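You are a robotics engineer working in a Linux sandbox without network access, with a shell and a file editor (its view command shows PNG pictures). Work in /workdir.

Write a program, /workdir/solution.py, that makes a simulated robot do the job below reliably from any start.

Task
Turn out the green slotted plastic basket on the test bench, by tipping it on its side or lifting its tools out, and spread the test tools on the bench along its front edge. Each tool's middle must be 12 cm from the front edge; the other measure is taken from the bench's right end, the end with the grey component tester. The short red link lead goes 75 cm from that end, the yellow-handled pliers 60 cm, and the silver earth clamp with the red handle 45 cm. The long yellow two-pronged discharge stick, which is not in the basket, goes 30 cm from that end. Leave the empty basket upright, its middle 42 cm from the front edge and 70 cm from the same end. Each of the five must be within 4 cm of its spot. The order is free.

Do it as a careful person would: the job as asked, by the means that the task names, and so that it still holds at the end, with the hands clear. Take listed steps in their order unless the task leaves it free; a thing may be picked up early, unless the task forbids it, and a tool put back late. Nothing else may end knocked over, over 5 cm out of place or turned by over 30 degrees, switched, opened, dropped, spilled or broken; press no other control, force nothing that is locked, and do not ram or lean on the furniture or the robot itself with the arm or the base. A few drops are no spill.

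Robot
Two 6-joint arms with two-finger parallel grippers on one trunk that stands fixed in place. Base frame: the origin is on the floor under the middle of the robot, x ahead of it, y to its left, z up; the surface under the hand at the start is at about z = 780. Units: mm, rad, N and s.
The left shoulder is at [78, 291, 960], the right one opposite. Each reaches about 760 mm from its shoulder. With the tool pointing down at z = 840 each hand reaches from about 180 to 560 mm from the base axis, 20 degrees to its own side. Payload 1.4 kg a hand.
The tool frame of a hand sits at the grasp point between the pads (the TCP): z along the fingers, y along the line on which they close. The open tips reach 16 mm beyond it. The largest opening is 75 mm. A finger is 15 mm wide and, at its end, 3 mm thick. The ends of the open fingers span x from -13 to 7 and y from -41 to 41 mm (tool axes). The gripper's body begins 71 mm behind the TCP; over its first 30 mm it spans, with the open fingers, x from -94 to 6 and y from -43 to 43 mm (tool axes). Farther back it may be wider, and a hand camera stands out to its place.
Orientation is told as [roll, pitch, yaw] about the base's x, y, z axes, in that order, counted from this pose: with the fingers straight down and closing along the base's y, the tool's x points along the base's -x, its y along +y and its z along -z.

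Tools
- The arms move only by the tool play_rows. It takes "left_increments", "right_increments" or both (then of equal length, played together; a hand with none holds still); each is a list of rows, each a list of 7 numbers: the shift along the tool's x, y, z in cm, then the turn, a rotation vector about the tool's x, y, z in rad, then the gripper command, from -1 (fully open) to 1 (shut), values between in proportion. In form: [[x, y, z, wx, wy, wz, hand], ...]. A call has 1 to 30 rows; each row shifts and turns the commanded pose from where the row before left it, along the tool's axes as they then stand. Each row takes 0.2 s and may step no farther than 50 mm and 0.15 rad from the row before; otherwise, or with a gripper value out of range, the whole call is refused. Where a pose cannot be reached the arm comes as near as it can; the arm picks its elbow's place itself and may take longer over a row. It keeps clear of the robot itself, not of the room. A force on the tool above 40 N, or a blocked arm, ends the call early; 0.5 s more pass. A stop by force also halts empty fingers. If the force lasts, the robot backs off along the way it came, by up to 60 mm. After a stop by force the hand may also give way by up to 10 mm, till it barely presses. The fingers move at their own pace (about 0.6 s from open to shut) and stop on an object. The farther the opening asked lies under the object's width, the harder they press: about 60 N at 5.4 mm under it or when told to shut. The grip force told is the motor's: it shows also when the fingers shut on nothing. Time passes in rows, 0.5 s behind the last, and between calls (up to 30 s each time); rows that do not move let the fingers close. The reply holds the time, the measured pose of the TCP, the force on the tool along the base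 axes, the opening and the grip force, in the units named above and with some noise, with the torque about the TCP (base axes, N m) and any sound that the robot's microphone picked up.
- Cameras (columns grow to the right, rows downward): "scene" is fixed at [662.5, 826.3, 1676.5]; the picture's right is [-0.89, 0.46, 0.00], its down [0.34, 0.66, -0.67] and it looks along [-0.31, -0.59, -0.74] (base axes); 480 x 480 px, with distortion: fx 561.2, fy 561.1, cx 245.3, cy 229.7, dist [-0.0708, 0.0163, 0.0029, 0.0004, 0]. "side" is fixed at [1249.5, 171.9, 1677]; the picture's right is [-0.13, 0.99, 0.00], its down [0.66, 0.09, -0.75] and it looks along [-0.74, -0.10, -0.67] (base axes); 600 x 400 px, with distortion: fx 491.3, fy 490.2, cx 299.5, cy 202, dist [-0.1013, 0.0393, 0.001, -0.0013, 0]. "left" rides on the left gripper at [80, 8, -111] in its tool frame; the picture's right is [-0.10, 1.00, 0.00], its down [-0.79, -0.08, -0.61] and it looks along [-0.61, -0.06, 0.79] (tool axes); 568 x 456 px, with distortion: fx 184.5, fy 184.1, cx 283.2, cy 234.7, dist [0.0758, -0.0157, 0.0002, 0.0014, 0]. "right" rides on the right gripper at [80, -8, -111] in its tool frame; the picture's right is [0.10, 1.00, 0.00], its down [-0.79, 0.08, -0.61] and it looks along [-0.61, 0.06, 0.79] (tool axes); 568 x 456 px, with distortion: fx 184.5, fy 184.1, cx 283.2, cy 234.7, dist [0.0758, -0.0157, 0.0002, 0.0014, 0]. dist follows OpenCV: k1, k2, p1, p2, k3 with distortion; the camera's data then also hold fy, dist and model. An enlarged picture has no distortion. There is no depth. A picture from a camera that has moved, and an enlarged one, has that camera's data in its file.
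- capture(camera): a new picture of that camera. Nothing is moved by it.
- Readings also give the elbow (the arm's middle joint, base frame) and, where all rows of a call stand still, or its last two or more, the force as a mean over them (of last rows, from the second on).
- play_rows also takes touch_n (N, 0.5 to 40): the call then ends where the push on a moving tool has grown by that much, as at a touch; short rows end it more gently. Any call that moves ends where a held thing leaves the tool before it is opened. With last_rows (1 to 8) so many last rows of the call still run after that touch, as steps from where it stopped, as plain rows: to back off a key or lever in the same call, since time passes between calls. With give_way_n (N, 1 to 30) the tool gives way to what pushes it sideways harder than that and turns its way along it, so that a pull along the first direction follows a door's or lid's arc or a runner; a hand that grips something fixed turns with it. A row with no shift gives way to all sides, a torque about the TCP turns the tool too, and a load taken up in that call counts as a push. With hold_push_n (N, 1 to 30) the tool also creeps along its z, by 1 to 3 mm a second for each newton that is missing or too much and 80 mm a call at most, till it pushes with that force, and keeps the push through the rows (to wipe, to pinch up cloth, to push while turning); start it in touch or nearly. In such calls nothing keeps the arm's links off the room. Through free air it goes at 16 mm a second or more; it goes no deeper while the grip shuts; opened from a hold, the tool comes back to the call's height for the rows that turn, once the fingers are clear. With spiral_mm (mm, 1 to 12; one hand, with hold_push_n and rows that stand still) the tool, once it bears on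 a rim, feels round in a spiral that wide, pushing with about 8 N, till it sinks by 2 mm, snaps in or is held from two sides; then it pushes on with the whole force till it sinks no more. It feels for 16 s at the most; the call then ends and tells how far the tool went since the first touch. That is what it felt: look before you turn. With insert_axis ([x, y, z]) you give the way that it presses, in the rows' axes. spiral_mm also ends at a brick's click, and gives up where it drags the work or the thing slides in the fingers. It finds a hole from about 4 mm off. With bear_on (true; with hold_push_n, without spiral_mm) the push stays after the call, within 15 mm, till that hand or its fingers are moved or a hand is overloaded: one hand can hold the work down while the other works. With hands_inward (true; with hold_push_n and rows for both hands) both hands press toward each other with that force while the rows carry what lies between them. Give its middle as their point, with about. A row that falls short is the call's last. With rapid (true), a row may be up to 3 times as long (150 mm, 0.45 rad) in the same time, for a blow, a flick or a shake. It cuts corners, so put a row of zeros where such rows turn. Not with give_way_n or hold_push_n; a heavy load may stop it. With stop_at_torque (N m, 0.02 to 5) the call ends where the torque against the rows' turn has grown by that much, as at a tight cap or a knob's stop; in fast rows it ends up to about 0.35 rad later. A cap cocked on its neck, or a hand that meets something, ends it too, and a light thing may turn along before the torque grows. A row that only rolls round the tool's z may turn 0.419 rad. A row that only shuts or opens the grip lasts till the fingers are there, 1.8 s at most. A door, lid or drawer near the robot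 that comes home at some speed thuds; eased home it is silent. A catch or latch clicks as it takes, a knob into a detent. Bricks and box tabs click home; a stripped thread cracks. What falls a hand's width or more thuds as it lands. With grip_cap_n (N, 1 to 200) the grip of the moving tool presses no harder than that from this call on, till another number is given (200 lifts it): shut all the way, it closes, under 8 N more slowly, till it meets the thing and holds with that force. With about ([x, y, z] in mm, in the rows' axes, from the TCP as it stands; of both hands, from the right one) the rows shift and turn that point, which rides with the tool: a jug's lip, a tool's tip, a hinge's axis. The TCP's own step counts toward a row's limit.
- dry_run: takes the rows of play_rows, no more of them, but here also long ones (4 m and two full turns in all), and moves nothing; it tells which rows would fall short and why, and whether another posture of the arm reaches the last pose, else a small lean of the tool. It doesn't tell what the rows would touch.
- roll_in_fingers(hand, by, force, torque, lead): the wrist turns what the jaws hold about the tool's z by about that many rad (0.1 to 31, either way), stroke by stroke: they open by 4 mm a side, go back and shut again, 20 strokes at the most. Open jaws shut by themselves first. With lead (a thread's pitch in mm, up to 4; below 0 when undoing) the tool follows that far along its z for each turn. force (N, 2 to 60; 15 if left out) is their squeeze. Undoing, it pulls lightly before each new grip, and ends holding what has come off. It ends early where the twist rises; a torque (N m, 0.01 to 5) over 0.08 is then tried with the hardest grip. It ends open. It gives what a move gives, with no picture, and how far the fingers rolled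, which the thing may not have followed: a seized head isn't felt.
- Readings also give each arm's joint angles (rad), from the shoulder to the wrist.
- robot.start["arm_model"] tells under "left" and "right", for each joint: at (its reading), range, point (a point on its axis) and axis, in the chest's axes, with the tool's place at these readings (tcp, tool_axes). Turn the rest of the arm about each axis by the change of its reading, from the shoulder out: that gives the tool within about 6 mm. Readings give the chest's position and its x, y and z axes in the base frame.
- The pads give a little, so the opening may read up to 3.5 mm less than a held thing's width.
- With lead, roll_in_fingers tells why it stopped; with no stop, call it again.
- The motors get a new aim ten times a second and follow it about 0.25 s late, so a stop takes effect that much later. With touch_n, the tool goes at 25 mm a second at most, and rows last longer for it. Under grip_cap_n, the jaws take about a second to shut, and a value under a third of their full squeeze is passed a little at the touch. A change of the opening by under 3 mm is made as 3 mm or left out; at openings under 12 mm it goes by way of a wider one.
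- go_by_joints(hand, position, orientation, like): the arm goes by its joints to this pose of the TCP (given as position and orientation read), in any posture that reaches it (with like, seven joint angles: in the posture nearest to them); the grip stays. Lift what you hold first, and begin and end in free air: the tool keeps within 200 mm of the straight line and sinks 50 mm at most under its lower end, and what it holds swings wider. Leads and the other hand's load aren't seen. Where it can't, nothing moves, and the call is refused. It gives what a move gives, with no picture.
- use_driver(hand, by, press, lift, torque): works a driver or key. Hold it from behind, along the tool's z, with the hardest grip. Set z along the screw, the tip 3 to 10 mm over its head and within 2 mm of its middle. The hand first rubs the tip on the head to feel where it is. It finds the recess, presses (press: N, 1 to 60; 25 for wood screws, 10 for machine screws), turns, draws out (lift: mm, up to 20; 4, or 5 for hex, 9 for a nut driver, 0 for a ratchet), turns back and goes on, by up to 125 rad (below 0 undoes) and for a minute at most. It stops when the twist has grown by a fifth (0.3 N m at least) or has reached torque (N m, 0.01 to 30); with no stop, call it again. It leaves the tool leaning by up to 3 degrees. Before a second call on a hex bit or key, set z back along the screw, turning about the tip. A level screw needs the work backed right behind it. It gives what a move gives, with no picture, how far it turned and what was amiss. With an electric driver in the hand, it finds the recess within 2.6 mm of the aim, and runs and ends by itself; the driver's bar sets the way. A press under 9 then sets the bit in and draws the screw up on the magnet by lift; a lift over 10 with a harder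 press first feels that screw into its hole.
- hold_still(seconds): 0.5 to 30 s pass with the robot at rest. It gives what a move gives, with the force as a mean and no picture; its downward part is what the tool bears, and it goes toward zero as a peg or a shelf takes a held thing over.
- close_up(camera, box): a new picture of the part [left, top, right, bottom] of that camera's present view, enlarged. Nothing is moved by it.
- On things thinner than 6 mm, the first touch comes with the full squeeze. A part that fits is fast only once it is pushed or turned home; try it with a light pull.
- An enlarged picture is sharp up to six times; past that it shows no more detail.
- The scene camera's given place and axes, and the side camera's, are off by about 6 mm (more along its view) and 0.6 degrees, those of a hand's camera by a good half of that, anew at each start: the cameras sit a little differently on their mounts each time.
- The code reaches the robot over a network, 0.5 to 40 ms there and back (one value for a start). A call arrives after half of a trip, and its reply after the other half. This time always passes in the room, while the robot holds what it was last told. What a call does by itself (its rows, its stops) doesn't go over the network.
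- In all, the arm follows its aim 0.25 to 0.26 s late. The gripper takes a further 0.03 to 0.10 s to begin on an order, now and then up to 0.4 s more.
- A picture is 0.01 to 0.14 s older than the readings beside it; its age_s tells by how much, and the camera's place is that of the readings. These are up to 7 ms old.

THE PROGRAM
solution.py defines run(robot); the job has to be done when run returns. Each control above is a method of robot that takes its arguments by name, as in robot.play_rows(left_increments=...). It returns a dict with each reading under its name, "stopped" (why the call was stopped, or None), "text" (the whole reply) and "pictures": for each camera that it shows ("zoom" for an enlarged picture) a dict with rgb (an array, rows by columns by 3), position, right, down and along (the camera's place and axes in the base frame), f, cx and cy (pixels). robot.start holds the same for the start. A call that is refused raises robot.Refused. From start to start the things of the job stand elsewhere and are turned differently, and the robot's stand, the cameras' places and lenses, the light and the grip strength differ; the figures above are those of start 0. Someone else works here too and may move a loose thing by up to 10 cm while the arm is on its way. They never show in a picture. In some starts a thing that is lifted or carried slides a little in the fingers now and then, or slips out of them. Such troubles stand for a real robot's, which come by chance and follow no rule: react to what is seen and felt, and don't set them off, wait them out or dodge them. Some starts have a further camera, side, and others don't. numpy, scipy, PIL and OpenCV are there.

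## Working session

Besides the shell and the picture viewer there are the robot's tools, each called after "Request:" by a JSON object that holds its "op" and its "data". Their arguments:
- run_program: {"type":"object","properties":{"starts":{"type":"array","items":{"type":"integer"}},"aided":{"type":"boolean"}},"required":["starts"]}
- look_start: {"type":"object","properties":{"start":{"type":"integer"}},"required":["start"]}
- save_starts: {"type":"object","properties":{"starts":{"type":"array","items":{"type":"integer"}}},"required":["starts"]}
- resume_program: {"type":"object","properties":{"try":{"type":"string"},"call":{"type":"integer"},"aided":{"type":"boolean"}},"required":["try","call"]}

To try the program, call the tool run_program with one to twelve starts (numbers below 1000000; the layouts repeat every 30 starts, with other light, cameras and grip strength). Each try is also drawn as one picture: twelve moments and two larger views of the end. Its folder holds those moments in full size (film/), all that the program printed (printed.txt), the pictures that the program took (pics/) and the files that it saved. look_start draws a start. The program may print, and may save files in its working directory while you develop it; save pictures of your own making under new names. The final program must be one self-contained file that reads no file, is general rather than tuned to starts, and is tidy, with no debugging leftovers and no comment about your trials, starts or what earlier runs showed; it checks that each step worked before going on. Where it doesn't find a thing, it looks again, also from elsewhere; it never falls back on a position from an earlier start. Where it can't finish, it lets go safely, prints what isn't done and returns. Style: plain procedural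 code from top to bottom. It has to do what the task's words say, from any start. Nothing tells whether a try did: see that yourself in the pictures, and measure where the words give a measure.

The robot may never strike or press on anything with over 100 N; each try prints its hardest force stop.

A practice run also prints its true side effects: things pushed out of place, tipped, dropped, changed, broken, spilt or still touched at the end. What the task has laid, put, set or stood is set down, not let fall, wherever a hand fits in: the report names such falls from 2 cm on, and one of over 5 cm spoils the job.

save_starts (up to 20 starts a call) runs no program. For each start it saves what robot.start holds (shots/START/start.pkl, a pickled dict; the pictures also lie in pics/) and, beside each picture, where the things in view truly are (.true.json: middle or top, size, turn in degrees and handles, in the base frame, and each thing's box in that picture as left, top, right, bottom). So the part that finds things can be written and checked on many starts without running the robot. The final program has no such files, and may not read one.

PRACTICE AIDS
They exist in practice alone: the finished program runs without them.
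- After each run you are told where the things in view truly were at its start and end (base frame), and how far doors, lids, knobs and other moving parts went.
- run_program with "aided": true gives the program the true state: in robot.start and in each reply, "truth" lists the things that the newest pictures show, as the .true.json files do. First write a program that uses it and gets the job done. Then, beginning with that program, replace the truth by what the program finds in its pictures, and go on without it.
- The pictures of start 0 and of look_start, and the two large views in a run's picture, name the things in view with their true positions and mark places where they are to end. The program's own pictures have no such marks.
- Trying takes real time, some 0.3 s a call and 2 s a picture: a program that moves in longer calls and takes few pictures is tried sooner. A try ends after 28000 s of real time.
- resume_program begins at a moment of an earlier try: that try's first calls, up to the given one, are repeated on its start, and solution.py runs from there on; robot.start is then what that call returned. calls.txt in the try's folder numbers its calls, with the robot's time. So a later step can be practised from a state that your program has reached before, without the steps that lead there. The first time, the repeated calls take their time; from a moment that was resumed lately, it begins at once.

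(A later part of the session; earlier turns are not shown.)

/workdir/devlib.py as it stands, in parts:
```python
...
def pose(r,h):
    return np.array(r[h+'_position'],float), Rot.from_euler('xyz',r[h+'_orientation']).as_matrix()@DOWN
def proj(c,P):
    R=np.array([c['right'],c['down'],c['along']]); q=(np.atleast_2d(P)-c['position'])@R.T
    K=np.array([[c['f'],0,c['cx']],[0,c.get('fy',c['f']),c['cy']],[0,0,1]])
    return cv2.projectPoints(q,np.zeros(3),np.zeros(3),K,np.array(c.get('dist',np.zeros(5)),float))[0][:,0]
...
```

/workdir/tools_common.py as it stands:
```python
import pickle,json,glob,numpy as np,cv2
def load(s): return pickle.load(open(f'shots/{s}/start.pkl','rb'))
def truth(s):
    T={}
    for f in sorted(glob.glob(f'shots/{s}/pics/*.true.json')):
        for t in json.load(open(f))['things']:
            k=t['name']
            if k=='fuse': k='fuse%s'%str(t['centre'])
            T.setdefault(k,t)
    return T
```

View /workdir/v/a.png

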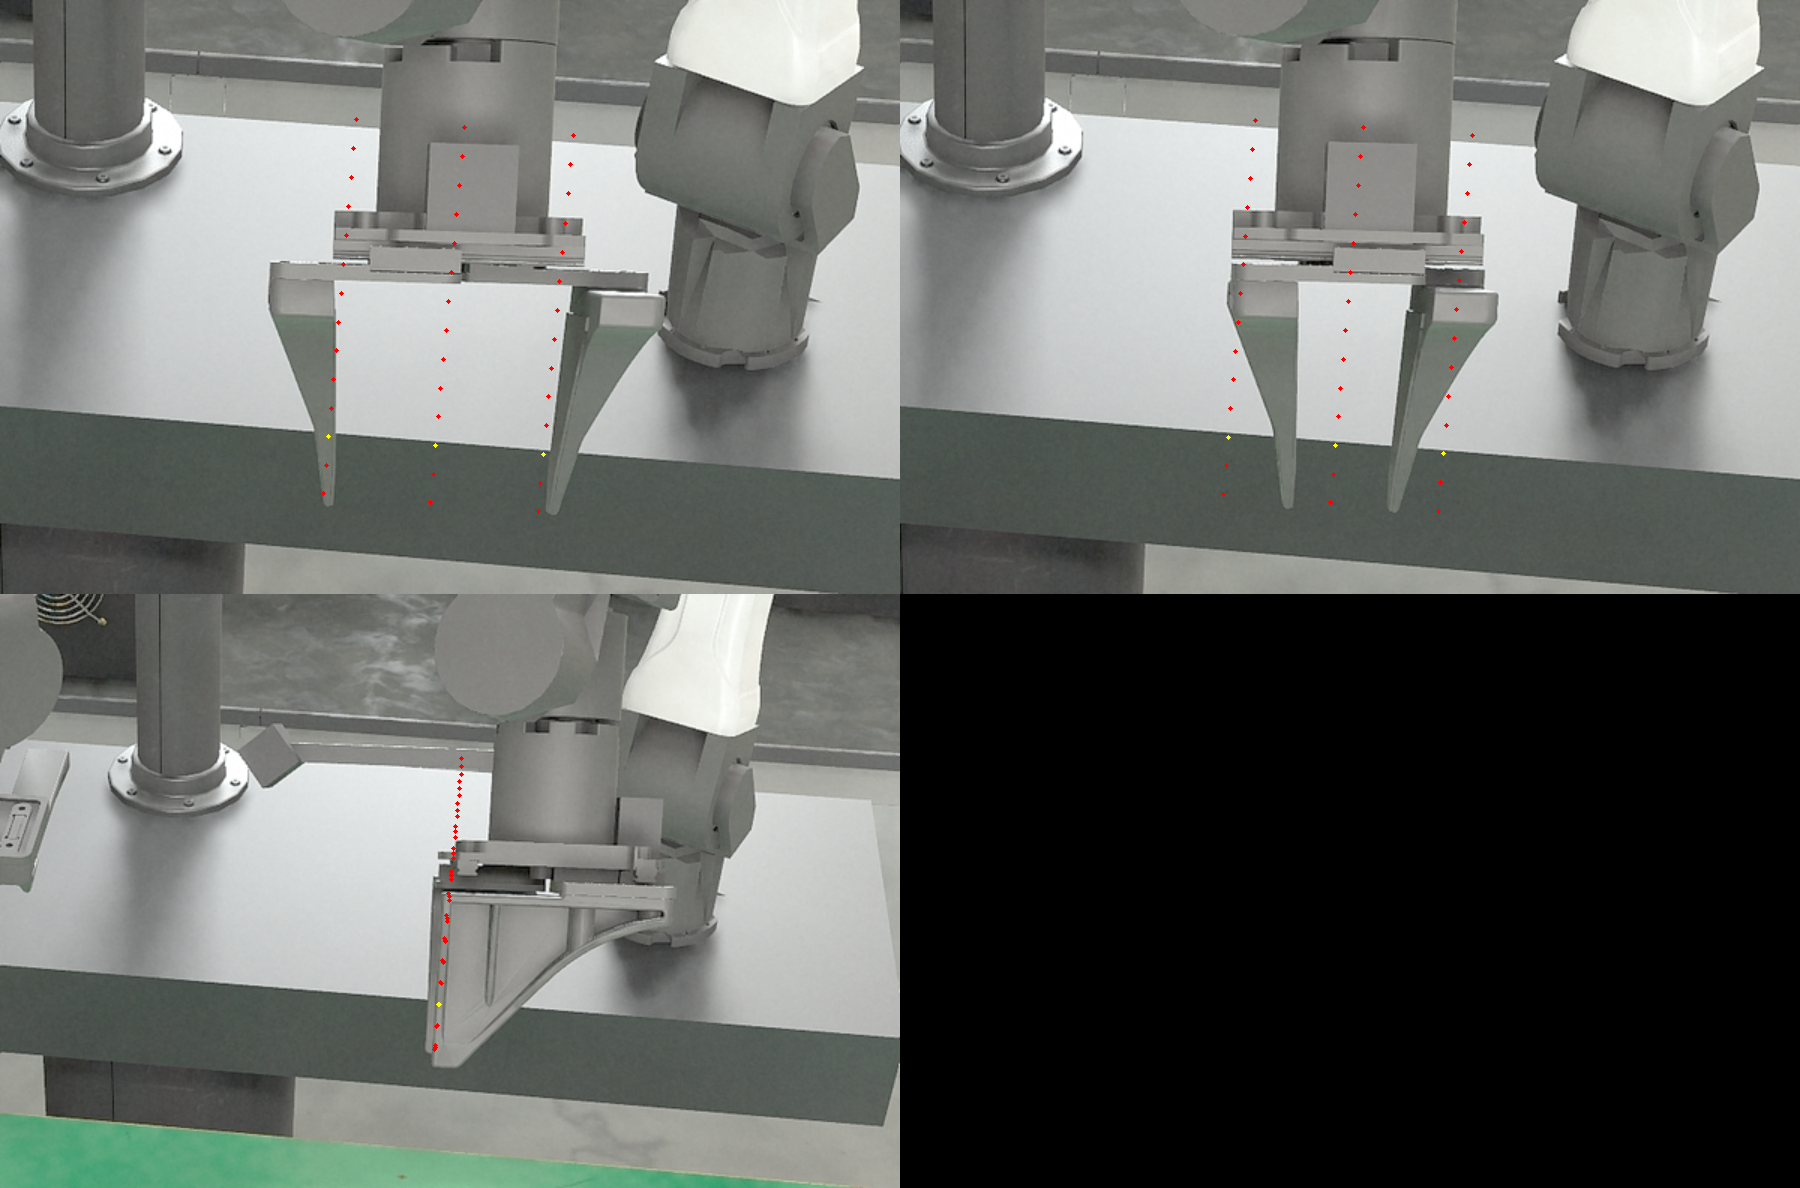

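```bash
cd /workdir; cat > colstat.py <<'E'
from tools_common import *
from devlib import proj
import numpy as np
for s in range(20):
    d=load(s);T=truth(s)
    out=[]
    for cam in ['scene','side','left','right']:
        c=d['pictures'][cam]; im=c['rgb']
        hsv=cv2.cvtColor(im.astype('float32')/255,cv2.COLOR_RGB2HSV)
        g=(hsv[...,0]>70)&(hsv[...,0]<190)&(hsv[...,1]>0.3)&(hsv[...,2]>0.2)
        ben=np.median(hsv[g],0)
        b=np.array(T['mesh basket']['centre']); 
        P=np.array([b+[x,y,z] for x in(-70,70) for y in(-100,100) for z in(-30,30)],float)
        u=proj(c,P); m=np.zeros(im.shape[:2],'uint8'); cv2.fillConvexPoly(m,cv2.convexHull(u.astype('int32')),1)
        k=(m>0)&(hsv[...,0]>75)&(hsv[...,0]<ben[0]-20)&(hsv[...,1]>0.3)&(hsv[...,2]>0.45)
        bas=np.median(hsv[k],0) if k.sum()>20 else np.zeros(3)
        out.append('%s bench %3.0f(%3.0f..) %.2f %.2f bask %3.0f %.2f %.2f'%(cam[:2],ben[0],np.percentile(hsv[g][:,0],10),ben[1],ben[2],*bas))
    print(s,' | '.join(out))
E
python3 colstat.py; python3 -c "
import cv2,numpy as np
d='runs/003_start0/pics/'
ims=[cv2.imread(d+f+'_left.png') for f in '029 031 034 036 041 043'.split()]
cv2.imwrite('v/b.png',np.vstack([np.hstack(ims[:3]),np.hstack(ims[3:])]))
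"
```

```text
0 sc bench 140(133..) 0.55 0.53 bask 107 0.51 0.55 | si bench 137(132..) 0.46 0.53 bask 109 0.48 0.51 | le bench 139(131..) 0.52 0.53 bask 110 0.46 0.64 | ri bench 137(130..) 0.50 0.54 bask 108 0.46 0.63
1 sc bench 144(141..) 0.54 0.50 bask 112 0.44 0.55 | si bench 142(136..) 0.55 0.45 bask 107 0.44 0.59 | le bench 143(139..) 0.49 0.60 bask 114 0.46 0.67 | ri bench 145(140..) 0.50 0.52 bask 114 0.46 0.56
2 sc bench 145(142..) 0.52 0.53 bask 112 0.38 0.50 | si bench 144(139..) 0.56 0.47 bask 109 0.44 0.54 | le bench 139(132..) 0.53 0.50 bask 105 0.48 0.55 | ri bench 147(145..) 0.55 0.56 bask 116 0.47 0.54
3 sc bench 134(128..) 0.44 0.51 bask 103 0.44 0.57 | si bench 136(129..) 0.47 0.47 bask 106 0.46 0.59 | le bench 139(133..) 0.53 0.47 bask 109 0.48 0.62 | ri bench 138(133..) 0.49 0.49 bask 108 0.48 0.61
4 sc bench 141(133..) 0.54 0.46 bask 111 0.48 0.52 | si bench 140(131..) 0.54 0.50 bask 108 0.48 0.55 | le bench 134(118..) 0.51 0.45 bask 104 0.47 0.59 | ri bench 131(118..) 0.47 0.40 bask 103 0.44 0.64
5 sc bench 153(151..) 0.53 0.54 bask 127 0.43 0.53 | si bench 147(144..) 0.54 0.51 bask 113 0.42 0.53 | le bench 147(144..) 0.55 0.50 bask 117 0.46 0.58 | ri bench 152(150..) 0.54 0.45 bask 124 0.42 0.63
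6 sc bench 148(145..) 0.52 0.45 bask 115 0.42 0.55 | si bench 146(142..) 0.54 0.53 bask 113 0.46 0.51 | le bench 145(140..) 0.51 0.57 bask 111 0.49 0.64 | ri bench 147(142..) 0.51 0.53 bask 114 0.46 0.58
7 sc bench 150(147..) 0.58 0.56 bask 119 0.48 0.53 | si bench 149(145..) 0.53 0.59 bask 116 0.44 0.54 | le bench 153(150..) 0.55 0.69 bask 123 0.47 0.58 | ri bench 150(146..) 0.52 0.67 bask 117 0.46 0.56
8 sc bench 143(138..) 0.50 0.45 bask 110 0.40 0.55 | si bench 142(134..) 0.56 0.39 bask 109 0.40 0.52 | le bench 140(132..) 0.52 0.53 bask 109 0.46 0.61 | ri bench 140(135..) 0.51 0.40 bask 109 0.43 0.57
9 sc bench 146(143..) 0.49 0.52 bask 116 0.41 0.53 | si bench 146(144..) 0.56 0.51 bask 114 0.45 0.54 | le bench 143(136..) 0.56 0.50 bask 113 0.47 0.51 | ri bench 143(139..) 0.52 0.67 bask 113 0.49 0.56
10 sc bench 141(136..) 0.56 0.58 bask 108 0.50 0.52 | si bench 140(134..) 0.53 0.54 bask 109 0.49 0.54 | le bench 143(136..) 0.52 0.65 bask 110 0.48 0.59 | ri bench 145(142..) 0.51 0.67 bask 114 0.48 0.62
11 sc bench 141(137..) 0.53 0.43 bask 108 0.44 0.57 | si bench 145(140..) 0.57 0.46 bask 114 0.44 0.54 | le bench 142(135..) 0.54 0.53 bask 109 0.47 0.62 | ri bench 137(130..) 0.50 0.43 bask 106 0.50 0.60
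12 sc bench 148(145..) 0.50 0.46 bask 114 0.40 0.53 | si bench 148(145..) 0.57 0.55 bask 115 0.47 0.53 | le bench 147(142..) 0.55 0.51 bask 114 0.48 0.55 | ri bench 143(138..) 0.51 0.44 bask 109 0.44 0.53
13 sc bench 145(141..) 0.49 0.49 bask 111 0.43 0.56 | si bench 147(143..) 0.56 0.43 bask 114 0.43 0.55 | le bench 149(145..) 0.56 0.44 bask 116 0.47 0.56 | ri bench 146(143..) 0.53 0.46 bask 114 0.47 0.58
14 sc bench 140(133..) 0.45 0.55 bask 108 0.48 0.50 | si bench 148(145..) 0.54 0.53 bask 116 0.42 0.52 | le bench 139(131..) 0.51 0.52 bask 109 0.44 0.64 | ri bench 142(138..) 0.49 0.65 bask 113 0.43 0.72
15 sc bench 142(137..) 0.46 0.56 bask 109 0.46 0.52 | si bench 143(139..) 0.50 0.57 bask 109 0.48 0.52 | le bench 143(138..) 0.53 0.59 bask 108 0.46 0.69 | ri bench 139(135..) 0.48 0.55 bask 106 0.45 0.65
16 sc bench 140(135..) 0.49 0.51 bask 107 0.49 0.53 | si bench 140(132..) 0.56 0.50 bask 105 0.48 0.59 | le bench 138(131..) 0.53 0.44 bask 103 0.49 0.67 | ri bench 137(131..) 0.49 0.52 bask 105 0.49 0.67
17 sc bench 135(125..) 0.50 0.47 bask 103 0.47 0.55 | si bench 138(130..) 0.49 0.79 bask 105 0.47 0.66 | le bench 141(136..) 0.54 0.46 bask 110 0.47 0.64 | ri bench 138(132..) 0.51 0.51 bask 108 0.49 0.60
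18 sc bench 147(145..) 0.54 0.53 bask 116 0.41 0.51 | si bench 149(146..) 0.53 0.54 bask 117 0.47 0.51 | le bench 145(140..) 0.51 0.55 bask 110 0.48 0.71 | ri bench 144(138..) 0.52 0.48 bask 111 0.45 0.64
19 sc bench 138(132..) 0.46 0.51 bask 106 0.45 0.54 | si bench 142(137..) 0.53 0.57 bask 110 0.49 0.53 | le bench 143(138..) 0.53 0.51 bask 113 0.45 0.66 | ri bench 142(138..) 0.51 0.55 bask 112 0.48 0.61
```

View /workdir/v/b.png

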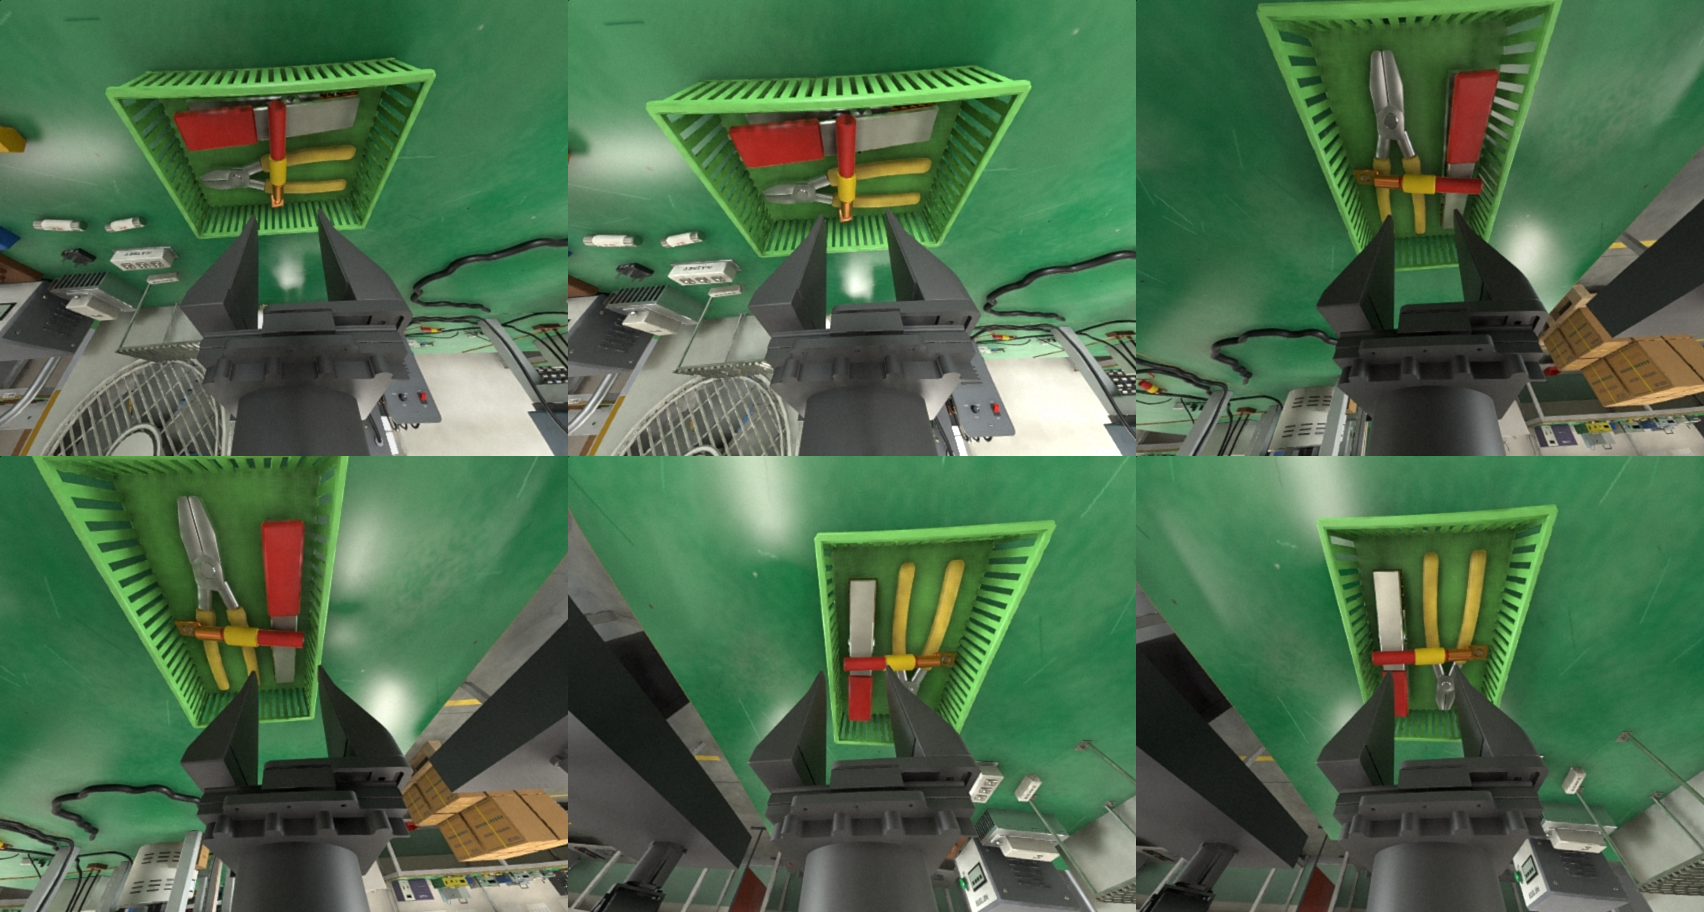

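```bash
cd /workdir; cat > vis0.py <<'E'
import numpy as np, cv2
from scipy.optimize import least_squares
from scipy.spatial.transform import Rotation as Rot
def white_gains(rgb):
    px=rgb[::3,::3].reshape(-1,3).astype(np.float32)+1
    gain=np.ones(3,np.float32)
    for limit in (0.3,0.18,0.12):
        q=px*gain
        hi,lo=q.max(1),q.min(1)
        grey=(hi-lo<limit*hi)&(hi>40)&(hi<235)
        gain=np.median(px[grey,1:2]/px[grey],axis=0)
    return gain
def hsv_of(rgb,gain):
    f=cv2.GaussianBlur(rgb.astype(np.float32)*gain/255,(0,0),0.6)
    return cv2.cvtColor(f,cv2.COLOR_RGB2HSV)
E
cat > colstat.py <<'E'
from tools_common import *
from devlib import proj
from vis0 import *
tiles=[]
for s in range(20):
    d=load(s);T=truth(s)
    out=[]
    for cam in ['scene','side','left','right']:
        c=d['pictures'][cam]; im=c['rgb']
        gain=white_gains(im)
        hsv=hsv_of(im,gain)
        g=(hsv[...,0]>70)&(hsv[...,0]<190)&(hsv[...,1]>0.3)&(hsv[...,2]>0.2)
        ben=np.median(hsv[g],0)
        b=np.array(T['mesh basket']['centre']); 
        P=np.array([b+[x,y,z] for x in(-70,70) for y in(-100,100) for z in(-30,30)],float)
        u=proj(c,P); m=np.zeros(im.shape[:2],'uint8'); cv2.fillConvexPoly(m,cv2.convexHull(u.astype('int32')),1)
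        k=(m>0)&(hsv[...,0]>75)&(hsv[...,0]<ben[0]-20)&(hsv[...,1]>0.3)&(hsv[...,2]>0.45)
        bas=np.median(hsv[k],0) if k.sum()>20 else np.zeros(3)
        out.append('%s %.2f %.2f bench %3.0f(%3.0f..) %.2f bask %3.0f %.2f'%(cam[:2],gain[0],gain[2],ben[0],np.percentile(hsv[g][:,0],10),ben[1],*bas[:2]))
    print(s,' | '.join(out))
E
python3 colstat.py
```

```text
0 sc 1.00 1.09 bench 146(142..) 0.55 bask 112 0.48 | si 1.00 1.09 bench 146(143..) 0.45 bask 114 0.43 | le 1.01 1.08 bench 145(140..) 0.52 bask 114 0.43 | ri 1.00 1.06 bench 142(137..) 0.49 bask 112 0.45
1 sc 1.04 1.06 bench 148(145..) 0.53 bask 112 0.41 | si 0.99 1.08 bench 148(144..) 0.56 bask 113 0.41 | le 1.02 1.04 bench 146(142..) 0.48 bask 115 0.45 | ri 1.05 1.04 bench 146(142..) 0.48 bask 112 0.46
2 sc 1.04 1.06 bench 148(146..) 0.51 bask 113 0.37 | si 1.02 1.07 bench 148(145..) 0.55 bask 113 0.42 | le 0.96 1.09 bench 147(143..) 0.54 bask 112 0.45 | ri 1.08 1.02 bench 147(143..) 0.52 bask 111 0.47
3 sc 0.95 1.10 bench 147(143..) 0.46 bask 113 0.41 | si 0.98 1.11 bench 147(143..) 0.47 bask 114 0.41 | le 1.03 1.07 bench 144(139..) 0.51 bask 111 0.45 | ri 0.99 1.04 bench 142(138..) 0.50 bask 110 0.48
4 sc 1.03 1.07 bench 145(140..) 0.53 bask 114 0.46 | si 1.01 1.08 bench 146(140..) 0.54 bask 112 0.46 | le 0.94 1.12 bench 144(137..) 0.53 bask 115 0.42 | ri 0.92 1.09 bench 142(136..) 0.50 bask 115 0.43
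5 sc 1.11 0.97 bench 148(145..) 0.49 bask 116 0.41 | si 1.01 1.01 bench 148(145..) 0.54 bask 114 0.41 | le 1.05 0.98 bench 145(141..) 0.53 bask 113 0.47 | ri 1.11 0.92 bench 142(138..) 0.50 bask 109 0.45
6 sc 1.08 1.02 bench 148(144..) 0.49 bask 110 0.42 | si 1.07 1.04 bench 147(143..) 0.52 bask 111 0.44 | le 1.05 1.04 bench 147(142..) 0.49 bask 110 0.48 | ri 1.06 1.01 bench 146(141..) 0.49 bask 111 0.47
7 sc 1.11 1.00 bench 147(143..) 0.54 bask 112 0.48 | si 1.05 1.02 bench 149(145..) 0.52 bask 113 0.43 | le 1.12 0.97 bench 148(143..) 0.51 bask 113 0.47 | ri 1.06 0.97 bench 145(141..) 0.50 bask 112 0.49
8 sc 1.02 1.07 bench 148(145..) 0.49 bask 114 0.38 | si 1.00 1.07 bench 147(142..) 0.55 bask 116 0.38 | le 0.98 1.05 bench 145(139..) 0.52 bask 114 0.44 | ri 1.00 1.03 bench 142(137..) 0.51 bask 110 0.42
9 sc 1.05 1.04 bench 148(145..) 0.47 bask 116 0.39 | si 1.05 1.04 bench 148(146..) 0.54 bask 113 0.44 | le 1.03 1.07 bench 147(143..) 0.55 bask 115 0.44 | ri 1.03 1.03 bench 144(141..) 0.51 bask 113 0.48
10 sc 1.02 1.10 bench 148(145..) 0.55 bask 112 0.46 | si 1.02 1.11 bench 148(145..) 0.51 bask 114 0.44 | le 1.02 1.06 bench 147(142..) 0.51 bask 112 0.46 | ri 1.04 1.02 bench 146(142..) 0.50 bask 112 0.47
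11 sc 1.02 1.10 bench 148(145..) 0.52 bask 113 0.40 | si 1.07 1.07 bench 148(144..) 0.54 bask 114 0.42 | le 1.04 1.09 bench 147(142..) 0.52 bask 111 0.43 | ri 0.99 1.08 bench 145(140..) 0.51 bask 111 0.47
12 sc 1.05 1.02 bench 148(145..) 0.48 bask 111 0.39 | si 1.05 1.03 bench 149(146..) 0.55 bask 113 0.46 | le 1.04 1.01 bench 146(142..) 0.54 bask 112 0.48 | ri 0.98 1.00 bench 144(139..) 0.51 bask 110 0.45
13 sc 1.02 1.06 bench 149(146..) 0.49 bask 114 0.40 | si 1.04 1.04 bench 149(145..) 0.54 bask 113 0.41 | le 1.07 1.02 bench 148(144..) 0.54 bask 111 0.46 | ri 1.06 1.03 bench 146(143..) 0.50 bask 111 0.46
14 sc 0.98 1.06 bench 147(142..) 0.46 bask 114 0.46 | si 1.04 1.02 bench 149(145..) 0.52 bask 114 0.41 | le 0.99 1.06 bench 144(139..) 0.51 bask 114 0.41 | ri 1.00 0.99 bench 141(136..) 0.49 bask 112 0.45
15 sc 0.99 1.05 bench 148(144..) 0.46 bask 114 0.44 | si 0.99 1.05 bench 148(144..) 0.49 bask 112 0.47 | le 1.00 1.05 bench 147(142..) 0.53 bask 111 0.44 | ri 0.97 1.05 bench 145(142..) 0.49 bask 111 0.43
16 sc 1.00 1.08 bench 146(141..) 0.48 bask 111 0.47 | si 1.01 1.11 bench 147(143..) 0.55 bask 112 0.44 | le 0.98 1.11 bench 147(142..) 0.53 bask 110 0.45 | ri 0.99 1.10 bench 146(142..) 0.49 bask 110 0.45
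17 sc 0.96 1.14 bench 147(144..) 0.51 bask 113 0.41 | si 0.98 1.10 bench 147(144..) 0.49 bask 112 0.43 | le 1.03 1.05 bench 145(140..) 0.52 bask 111 0.45 | ri 1.01 1.07 bench 143(138..) 0.50 bask 110 0.48
18 sc 1.07 1.03 bench 148(145..) 0.52 bask 112 0.39 | si 1.10 1.03 bench 148(146..) 0.49 bask 111 0.45 | le 1.05 1.05 bench 147(142..) 0.49 bask 109 0.46 | ri 1.05 1.05 bench 146(141..) 0.50 bask 110 0.45
19 sc 1.00 1.08 bench 146(142..) 0.46 bask 111 0.41 | si 1.04 1.07 bench 147(143..) 0.52 bask 111 0.46 | le 1.05 1.04 bench 146(140..) 0.52 bask 112 0.43 | ri 1.05 1.03 bench 143(139..) 0.49 bask 111 0.47
```

```bash
cd /workdir; cat >> vis0.py <<'E'
def turn(w): return Rot.from_rotvec(w).as_matrix()
def make_view(c,gain):
    K=np.array([[c['f'],0,c['cx']],[0,c.get('fy',c['f']),c['cy']],[0,0,1]])
    rgb=c['rgb']; seen=np.ones(rgb.shape[:2],np.uint8)
    if 'dist' in c:
        d=np.array(c['dist'],float)
        rgb=cv2.undistort(rgb,K,d); seen=cv2.undistort(seen*255,K,d)>250
    hsv=hsv_of(rgb,gain); h,s,v=hsv[...,0],hsv[...,1],hsv[...,2]
    return dict(pos=np.array(c['position'],float),R=np.array([c['right'],c['down'],c['along']],float),K=K,rgb=rgb,hsv=hsv,seen=seen>0,
      basket=(h>85)&(h<127)&(s>0.25)&(v>0.15),bench=(h>=127)&(h<175)&(s>0.2)&(v>0.12),dark=(s<0.25)&(v<0.5))
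def project(v,P):
    q=(np.asarray(P,float)-v['pos'])@v['R'].T@v['K'].T
    return q[...,:2]/np.maximum(q[...,2:],1e-3)
def tilted(v,tcp,d):
    T=turn([d[0],d[1],0]); w=dict(v)
    w['pos']=tcp+T@(v['pos']-tcp)+[0,0,d[2]]; w['R']=v['R']@T.T
    return w
def corners(b,top=(101.5,71.5),bot=(100,70)):
    P=np.array([[sx*a,sy*c,z] for (a,c),z in ((top,840),(top,836),(bot,780)) for sx in(-1,1) for sy in(-1,1)],float)
    return P@turn([0,0,b[2]]).T+[b[0],b[1],0]
def outline(v):
    m=cv2.morphologyEx(v['basket'].astype('uint8'),cv2.MORPH_OPEN,np.ones((2,2),'uint8'),anchor=(-1,-1))
    m=v['basket'].astype('uint8')
    core=cv2.morphologyEx(m,cv2.MORPH_OPEN,np.ones((3,3),'uint8'))
    n,lab,st,_=cv2.connectedComponentsWithStats(cv2.dilate(core,np.ones((5,5),'uint8')))
    k=1+np.argmax(st[1:,4]); m=((lab==k)&(m>0)).astype('uint8')
    pts=np.vstack(cv2.findContours(m,cv2.RETR_EXTERNAL,cv2.CHAIN_APPROX_NONE)[0])
    hull=cv2.convexHull(pts)
    edge=np.zeros_like(m); cv2.polylines(edge,[hull],True,1,3)
    hid=cv2.dilate((v['dark']|~v['seen']).astype('uint8'),np.ones((5,5),'uint8'),borderValue=1)
    pts=pts[:,0]; pts=pts[(edge[pts[:,1],pts[:,0]]>0)&(hid[pts[:,1],pts[:,0]]==0)]
    return pts.astype(float)
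def dist_to(poly,pts):
    i=cv2.convexHull(poly.astype('float32'),returnPoints=False)[:,0]; a=poly[i]; e=np.roll(a,-1,0)-a
    n=np.c_[e[:,1],-e[:,0]]/np.maximum(np.linalg.norm(e,axis=1),1e-9)[:,None]
    return (pts@n.T-(a*n).sum(1)).max(1)+0.5
def fit_basket(v,b0,tcp=None,**kw):
    pts=outline(v)
    def res(x):
        w=v if tcp is None else tilted(v,tcp,x[3:])
        return dist_to(project(w,corners(x,**kw)),pts)
    x=np.r_[b0,[0,0,0]] if tcp is not None else np.array(b0,float)
    sc=np.array([1,1,.01,.01,.01,1])[:len(x)]
    for fs in (8,1):
        x=least_squares(res,x,loss='cauchy',f_scale=fs,x_scale=sc).x
    r=res(x)
    return x,np.mean(np.abs(r)<1.5),np.median(np.abs(r)),pts
E
cat > t1.py <<'E'
from vis0 import *
import pickle,sys,time
from devlib import pose
L=pickle.load(open(sys.argv[1]+'/log.pkl','rb'))
st=L[0][1]; gain=white_gains(st['pictures']['left']['rgb'])
T={t['name']:t for t in st['truth']}; b=T['mesh basket']['centre']
ims=[]
for e in L:
    if e[0]=='pic' and e[1]=='left':
        v=make_view(e[3]['pictures']['left'],gain); p,R=pose(e[4],'left')
        t=time.time()
        x,q,med,pts=fit_basket(v,[b[0],b[1],np.pi/2],p)
        print(p,e[4]['left_orientation'],'err',(x[:2]-b[:2]).round(1),'yaw',np.degrees(x[2]-np.pi/2).round(1),'tilt',np.degrees(x[3:5]).round(1),'dz',x[5].round(1),round(q,2),round(med,2),round(time.time()-t,2))
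        im=v['rgb'][:,:,::-1].copy(); w=tilted(v,p,x[3:])
        for u in pts.astype(int): im[u[1],u[0]]=(255,0,255)
        for u in project(w,corners(x)): cv2.circle(im,tuple(u.round().astype(int).tolist()),2,(0,0,255),-1)
        ims.append(im)
ims=(ims+[ims[0]*0]*6)[:6]
cv2.imwrite('v/b.png',np.vstack([np.hstack(ims[:3]),np.hstack(ims[3:])]))
E
python3 t1.py runs/003_start0
```

```text
[500.3 116.4 900.7] [0.002, -0.257, -0.009] err [-0.6 -5.5] yaw -4.0 tilt [1.6 2.1] dz -4.5 0.94 0.29 0.1
[500.  116.7 874.6] [0.002, -0.257, -0.009] err [-0.6 -5.4] yaw -4.0 tilt [1.7 2.3] dz -4.3 0.92 0.31 0.09
[498.  117.9 881.1] [0.012, -0.023, 1.561] err [-2.  -9.6] yaw -3.7 tilt [ 2.5 -1.2] dz -7.2 0.99 0.26 0.15
[459.5 119.3 883. ] [0.012, -0.023, 1.566] err [-38.6   8.5] yaw -23.7 tilt [26.2 -6.3] dz -58.1 0.9 0.25 0.55
[460.5 118.  891.1] [0.007, -0.011, 0.009] err [-0.6 -7.6] yaw -4.3 tilt [3.4 1.2] dz -2.5 0.98 0.33 0.1
[457.6 119.8 882.7] [-0.019, 0.017, -1.562] err [  0.3 -14.3] yaw -4.1 tilt [3.7 2.8] dz -2.3 1.0 0.25 0.09
[504.3 112.1 889.5] [0.028, -0.007, -1.569] err [ 11.1 -12.6] yaw -3.8 tilt [4.6 4.1] dz -11.6 0.99 0.28 0.09
```

View /workdir/v/b.png

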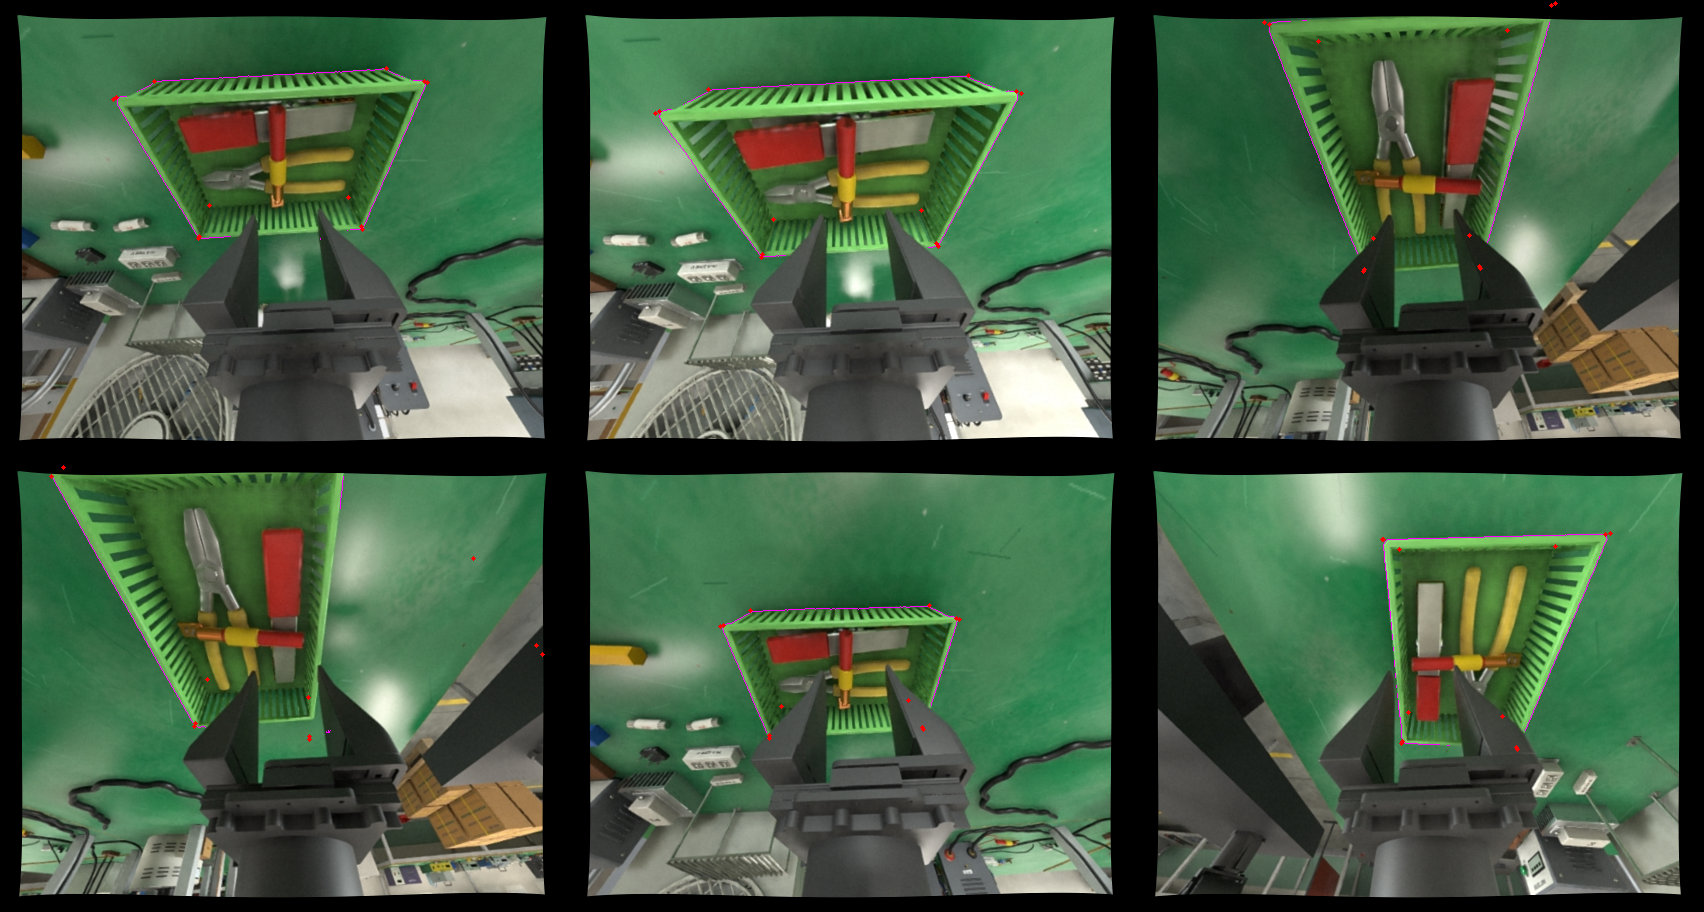

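```bash
cd /workdir; cat > t2.py <<'E'
from vis0 import *
import pickle,sys,time
from devlib import pose
L=pickle.load(open('runs/002_start0/log.pkl','rb'))
st=pickle.load(open('shots/0/start.pkl','rb'))
def rect(v,b,z,sc=4):
    X,Y=np.meshgrid(np.arange(-110,110,1/sc),np.arange(-75,75,1/sc))
    P=np.stack([X,-Y,np.full_like(X,z)],-1)@turn([0,0,b[2]]).T+[b[0],b[1],0]
    u=project(v,P).astype('float32')
    im=cv2.remap(v['rgb'],u[...,0],u[...,1],cv2.INTER_CUBIC)[:,:,::-1].copy()
    for x in range(-100,101,20):
        for y in range(-60,61,20):
            cv2.drawMarker(im,((x+110)*sc,(y+75)*sc),(255,255,255) if x and y else (255,255,0),0,6)
    return im
ims=[]
for i,cam in ((0,'scene'),(2,'side')):
    v=make_view(L[i]['pictures']['zoom'],white_gains(st['pictures'][cam]['rgb']))
    x,q,med,pts=fit_basket(v,[500,118,-np.pi/2]); print(x,q,med)
    ims.append(rect(v,x,795))
L=pickle.load(open('runs/003_start0/log.pkl','rb'))
gain=white_gains(st['pictures']['left']['rgb'])
E=[e for e in L if e[0]=='pic']
for i,z in ((2,793),(5,793),(2,825),(5,825)):
    e=E[i]; v=make_view(e[3]['pictures']['left'],gain); p,R=pose(e[4],'left')
    x,q,med,pts=fit_basket(v,[500,118,-np.pi/2],p)
    ims.append(rect(tilted(v,p,x[3:]),x,z))
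cv2.imwrite('v/b.png',np.vstack([np.hstack(ims[i:i+2]) for i in (0,2,4)]))
E
python3 t2.py
```

```text
[502.18553407 124.56686149  -1.5737734 ] 0.9134355275022543 0.449717661794665
[498.38045643 111.94231004  -1.57136877] 0.9737742303306728 0.4037390746559595
```

View /workdir/v/b.png

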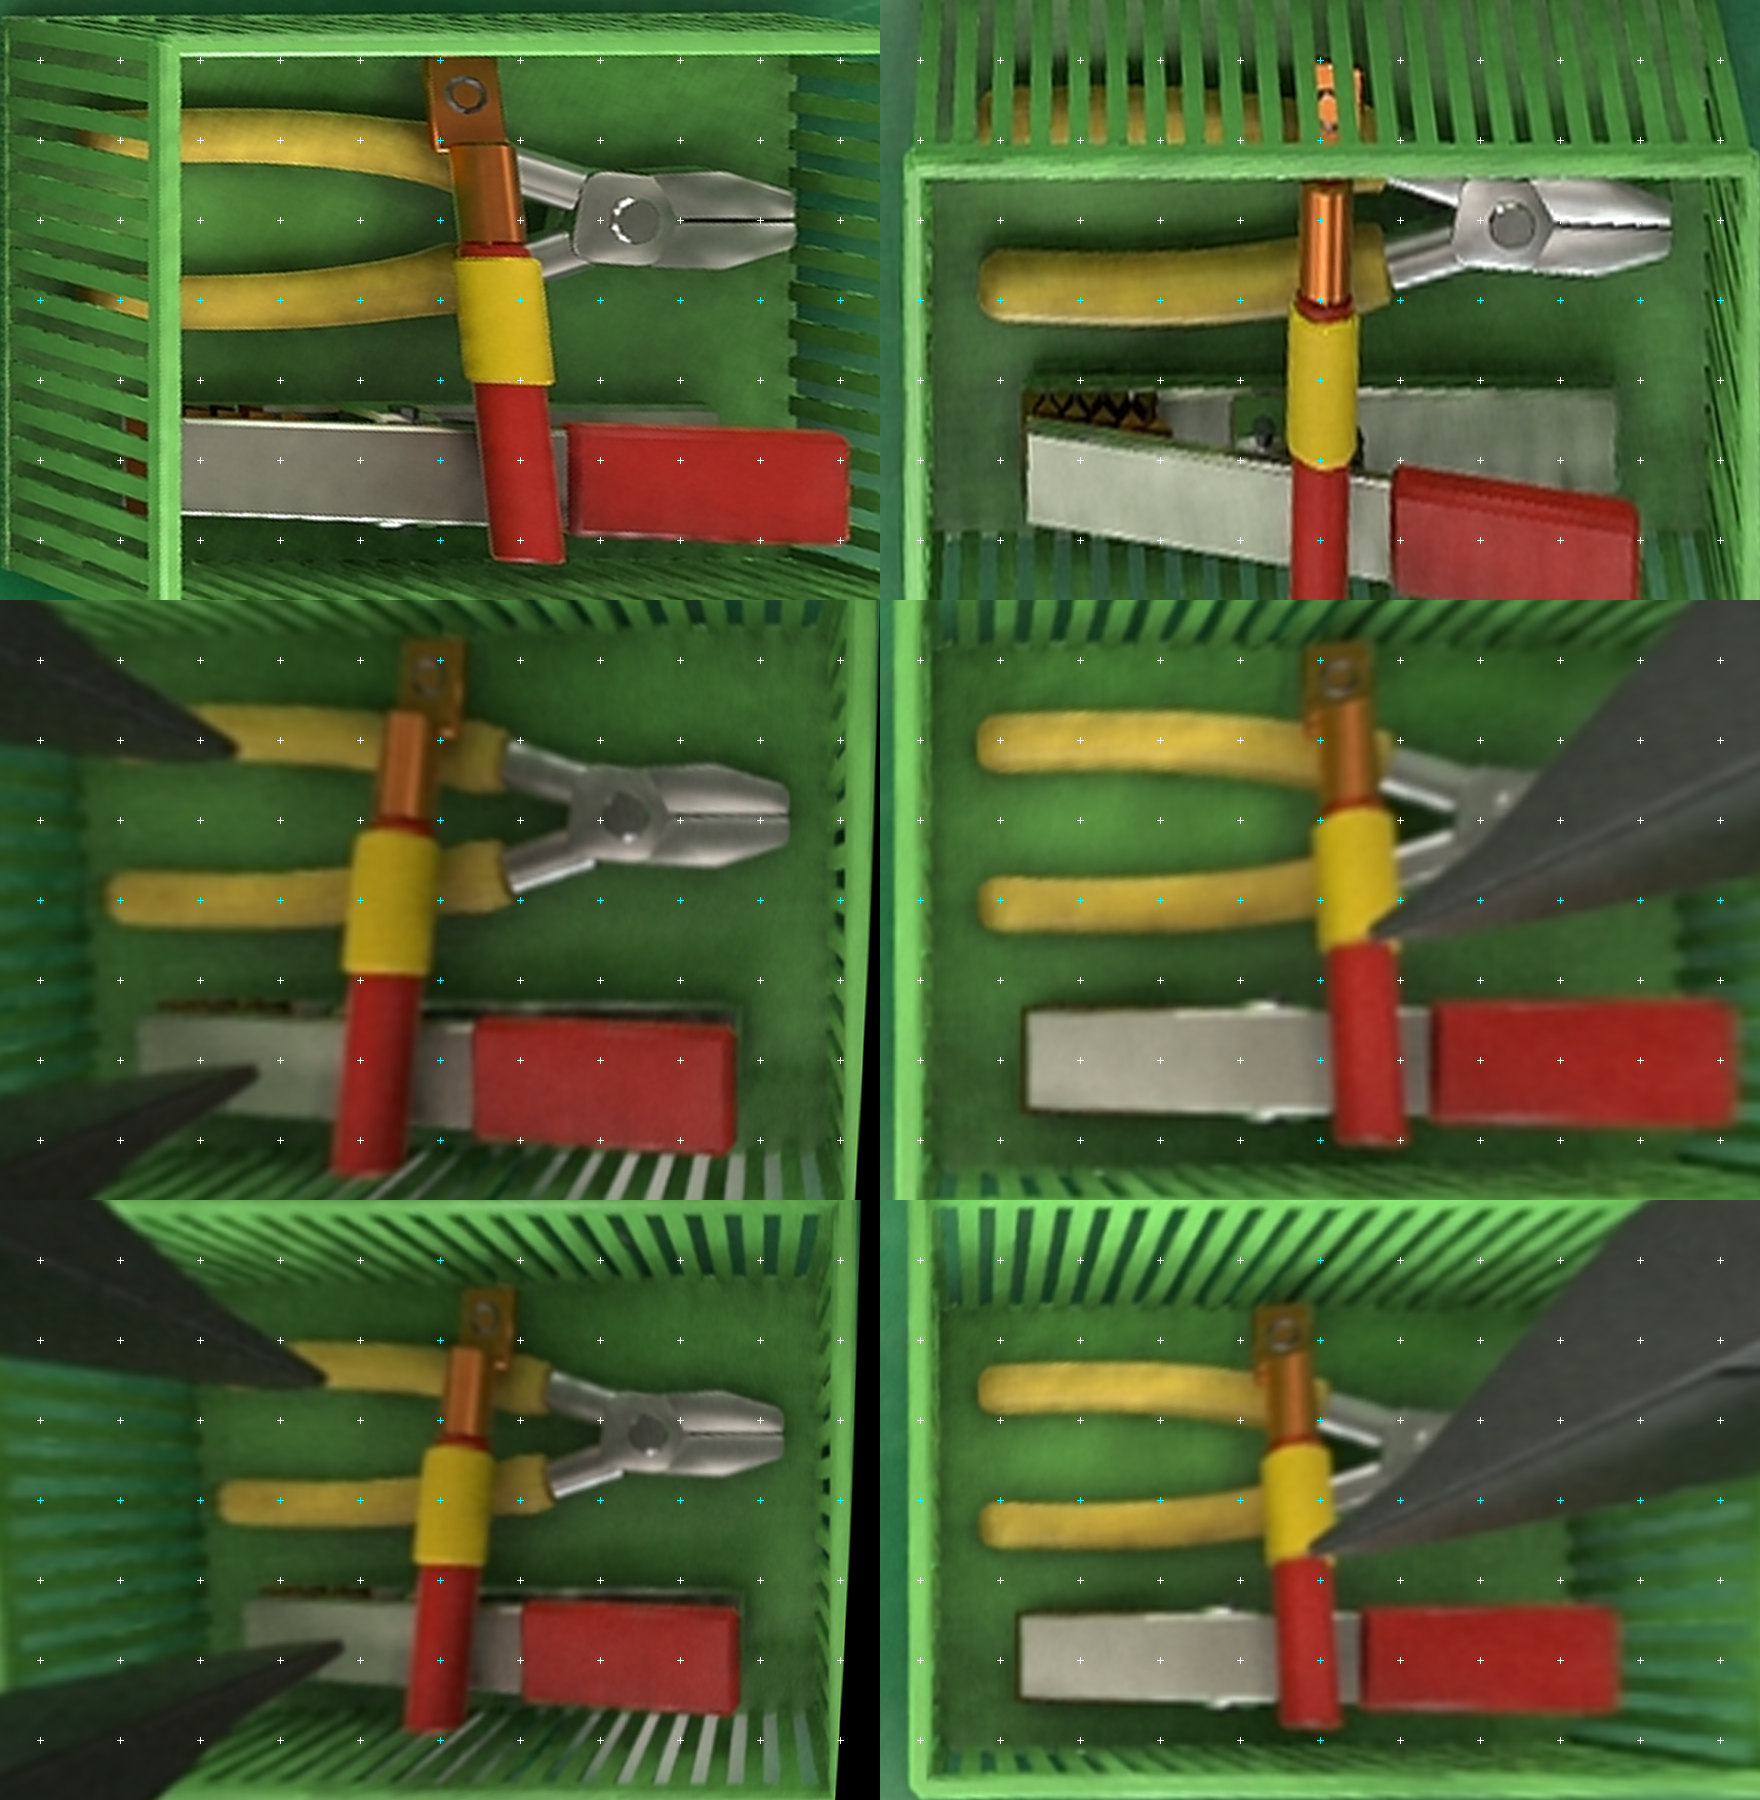

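```bash
cd /workdir; cat > t3.py <<'E'
from vis0 import *
from tools_common import *
from devlib import pose
rows=[]
for cam in ['left','right']:
  ims=[]
  for s in range(12):
    d=load(s); c=d['pictures'][cam]
    v=make_view(c,white_gains(c['rgb'])); p,R=pose(d,cam)
    if s<4: print(cam,(R.T@(v['pos']-p)).round(1),(v['R']@R).round(3).tolist(),c['f'],c['cx'],c['cy'],d[cam+'_opening'])
    im=cv2.resize(v['rgb'][185:265,215:355,::-1],None,fx=3,fy=3,interpolation=cv2.INTER_CUBIC)
    for sg in(-1,1):
        P=[[7,sg*37.5,16],[7,sg*40.5,16],[7,sg*44.5,-4],[7,sg*50.5,-24],[-10,sg*37.5,16],[-30,sg*37.5,-4]]
        for u in project(v,np.array(P)@R.T+p):
            cv2.circle(im,(int((u[0]-215+.5)*3),int((u[1]-185+.5)*3)),2,(0,0,255),-1)
    ims.append(im)
  rows+= [np.hstack(ims[i:i+4]) for i in(0,4,8)]
cv2.imwrite('v/b.png',np.vstack(rows))
E
python3 t3.py
```

```text
left [  80.9    6.7 -111.2] [[-0.096, 0.995, 0.003], [-0.788, -0.074, -0.611], [-0.608, -0.061, 0.791]] 184.5 283.2 234.7 75.1
left [  81.3    7.7 -111.3] [[-0.098, 0.995, 0.0], [-0.787, -0.077, -0.612], [-0.609, -0.06, 0.791]] 184.5 283.2 234.7 74.9
left [  81.     8.6 -111.6] [[-0.097, 0.995, -0.001], [-0.786, -0.077, -0.613], [-0.61, -0.058, 0.79]] 184.5 283.2 234.7 75.1
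left [  81.5    7.5 -111.2] [[-0.098, 0.995, -0.001], [-0.787, -0.078, -0.611], [-0.608, -0.059, 0.791]] 184.5 283.2 234.7 74.9
right [  81.    -7.9 -110.4] [[0.1, 0.995, 0.001], [-0.789, 0.08, -0.609], [-0.606, 0.06, 0.793]] 184.5 283.2 234.7 75.1
right [  80.9   -7.2 -110.3] [[0.098, 0.995, -0.0], [-0.787, 0.077, -0.612], [-0.609, 0.06, 0.79]] 184.5 283.2 234.7 74.9
right [  80.    -7.3 -110.4] [[0.098, 0.995, -0.001], [-0.786, 0.077, -0.614], [-0.61, 0.061, 0.79]] 184.5 283.2 234.7 75.1
right [  80.8   -7.3 -110.1] [[0.097, 0.995, 0.001], [-0.786, 0.077, -0.613], [-0.61, 0.059, 0.79]] 184.5 283.2 234.7 74.9
```

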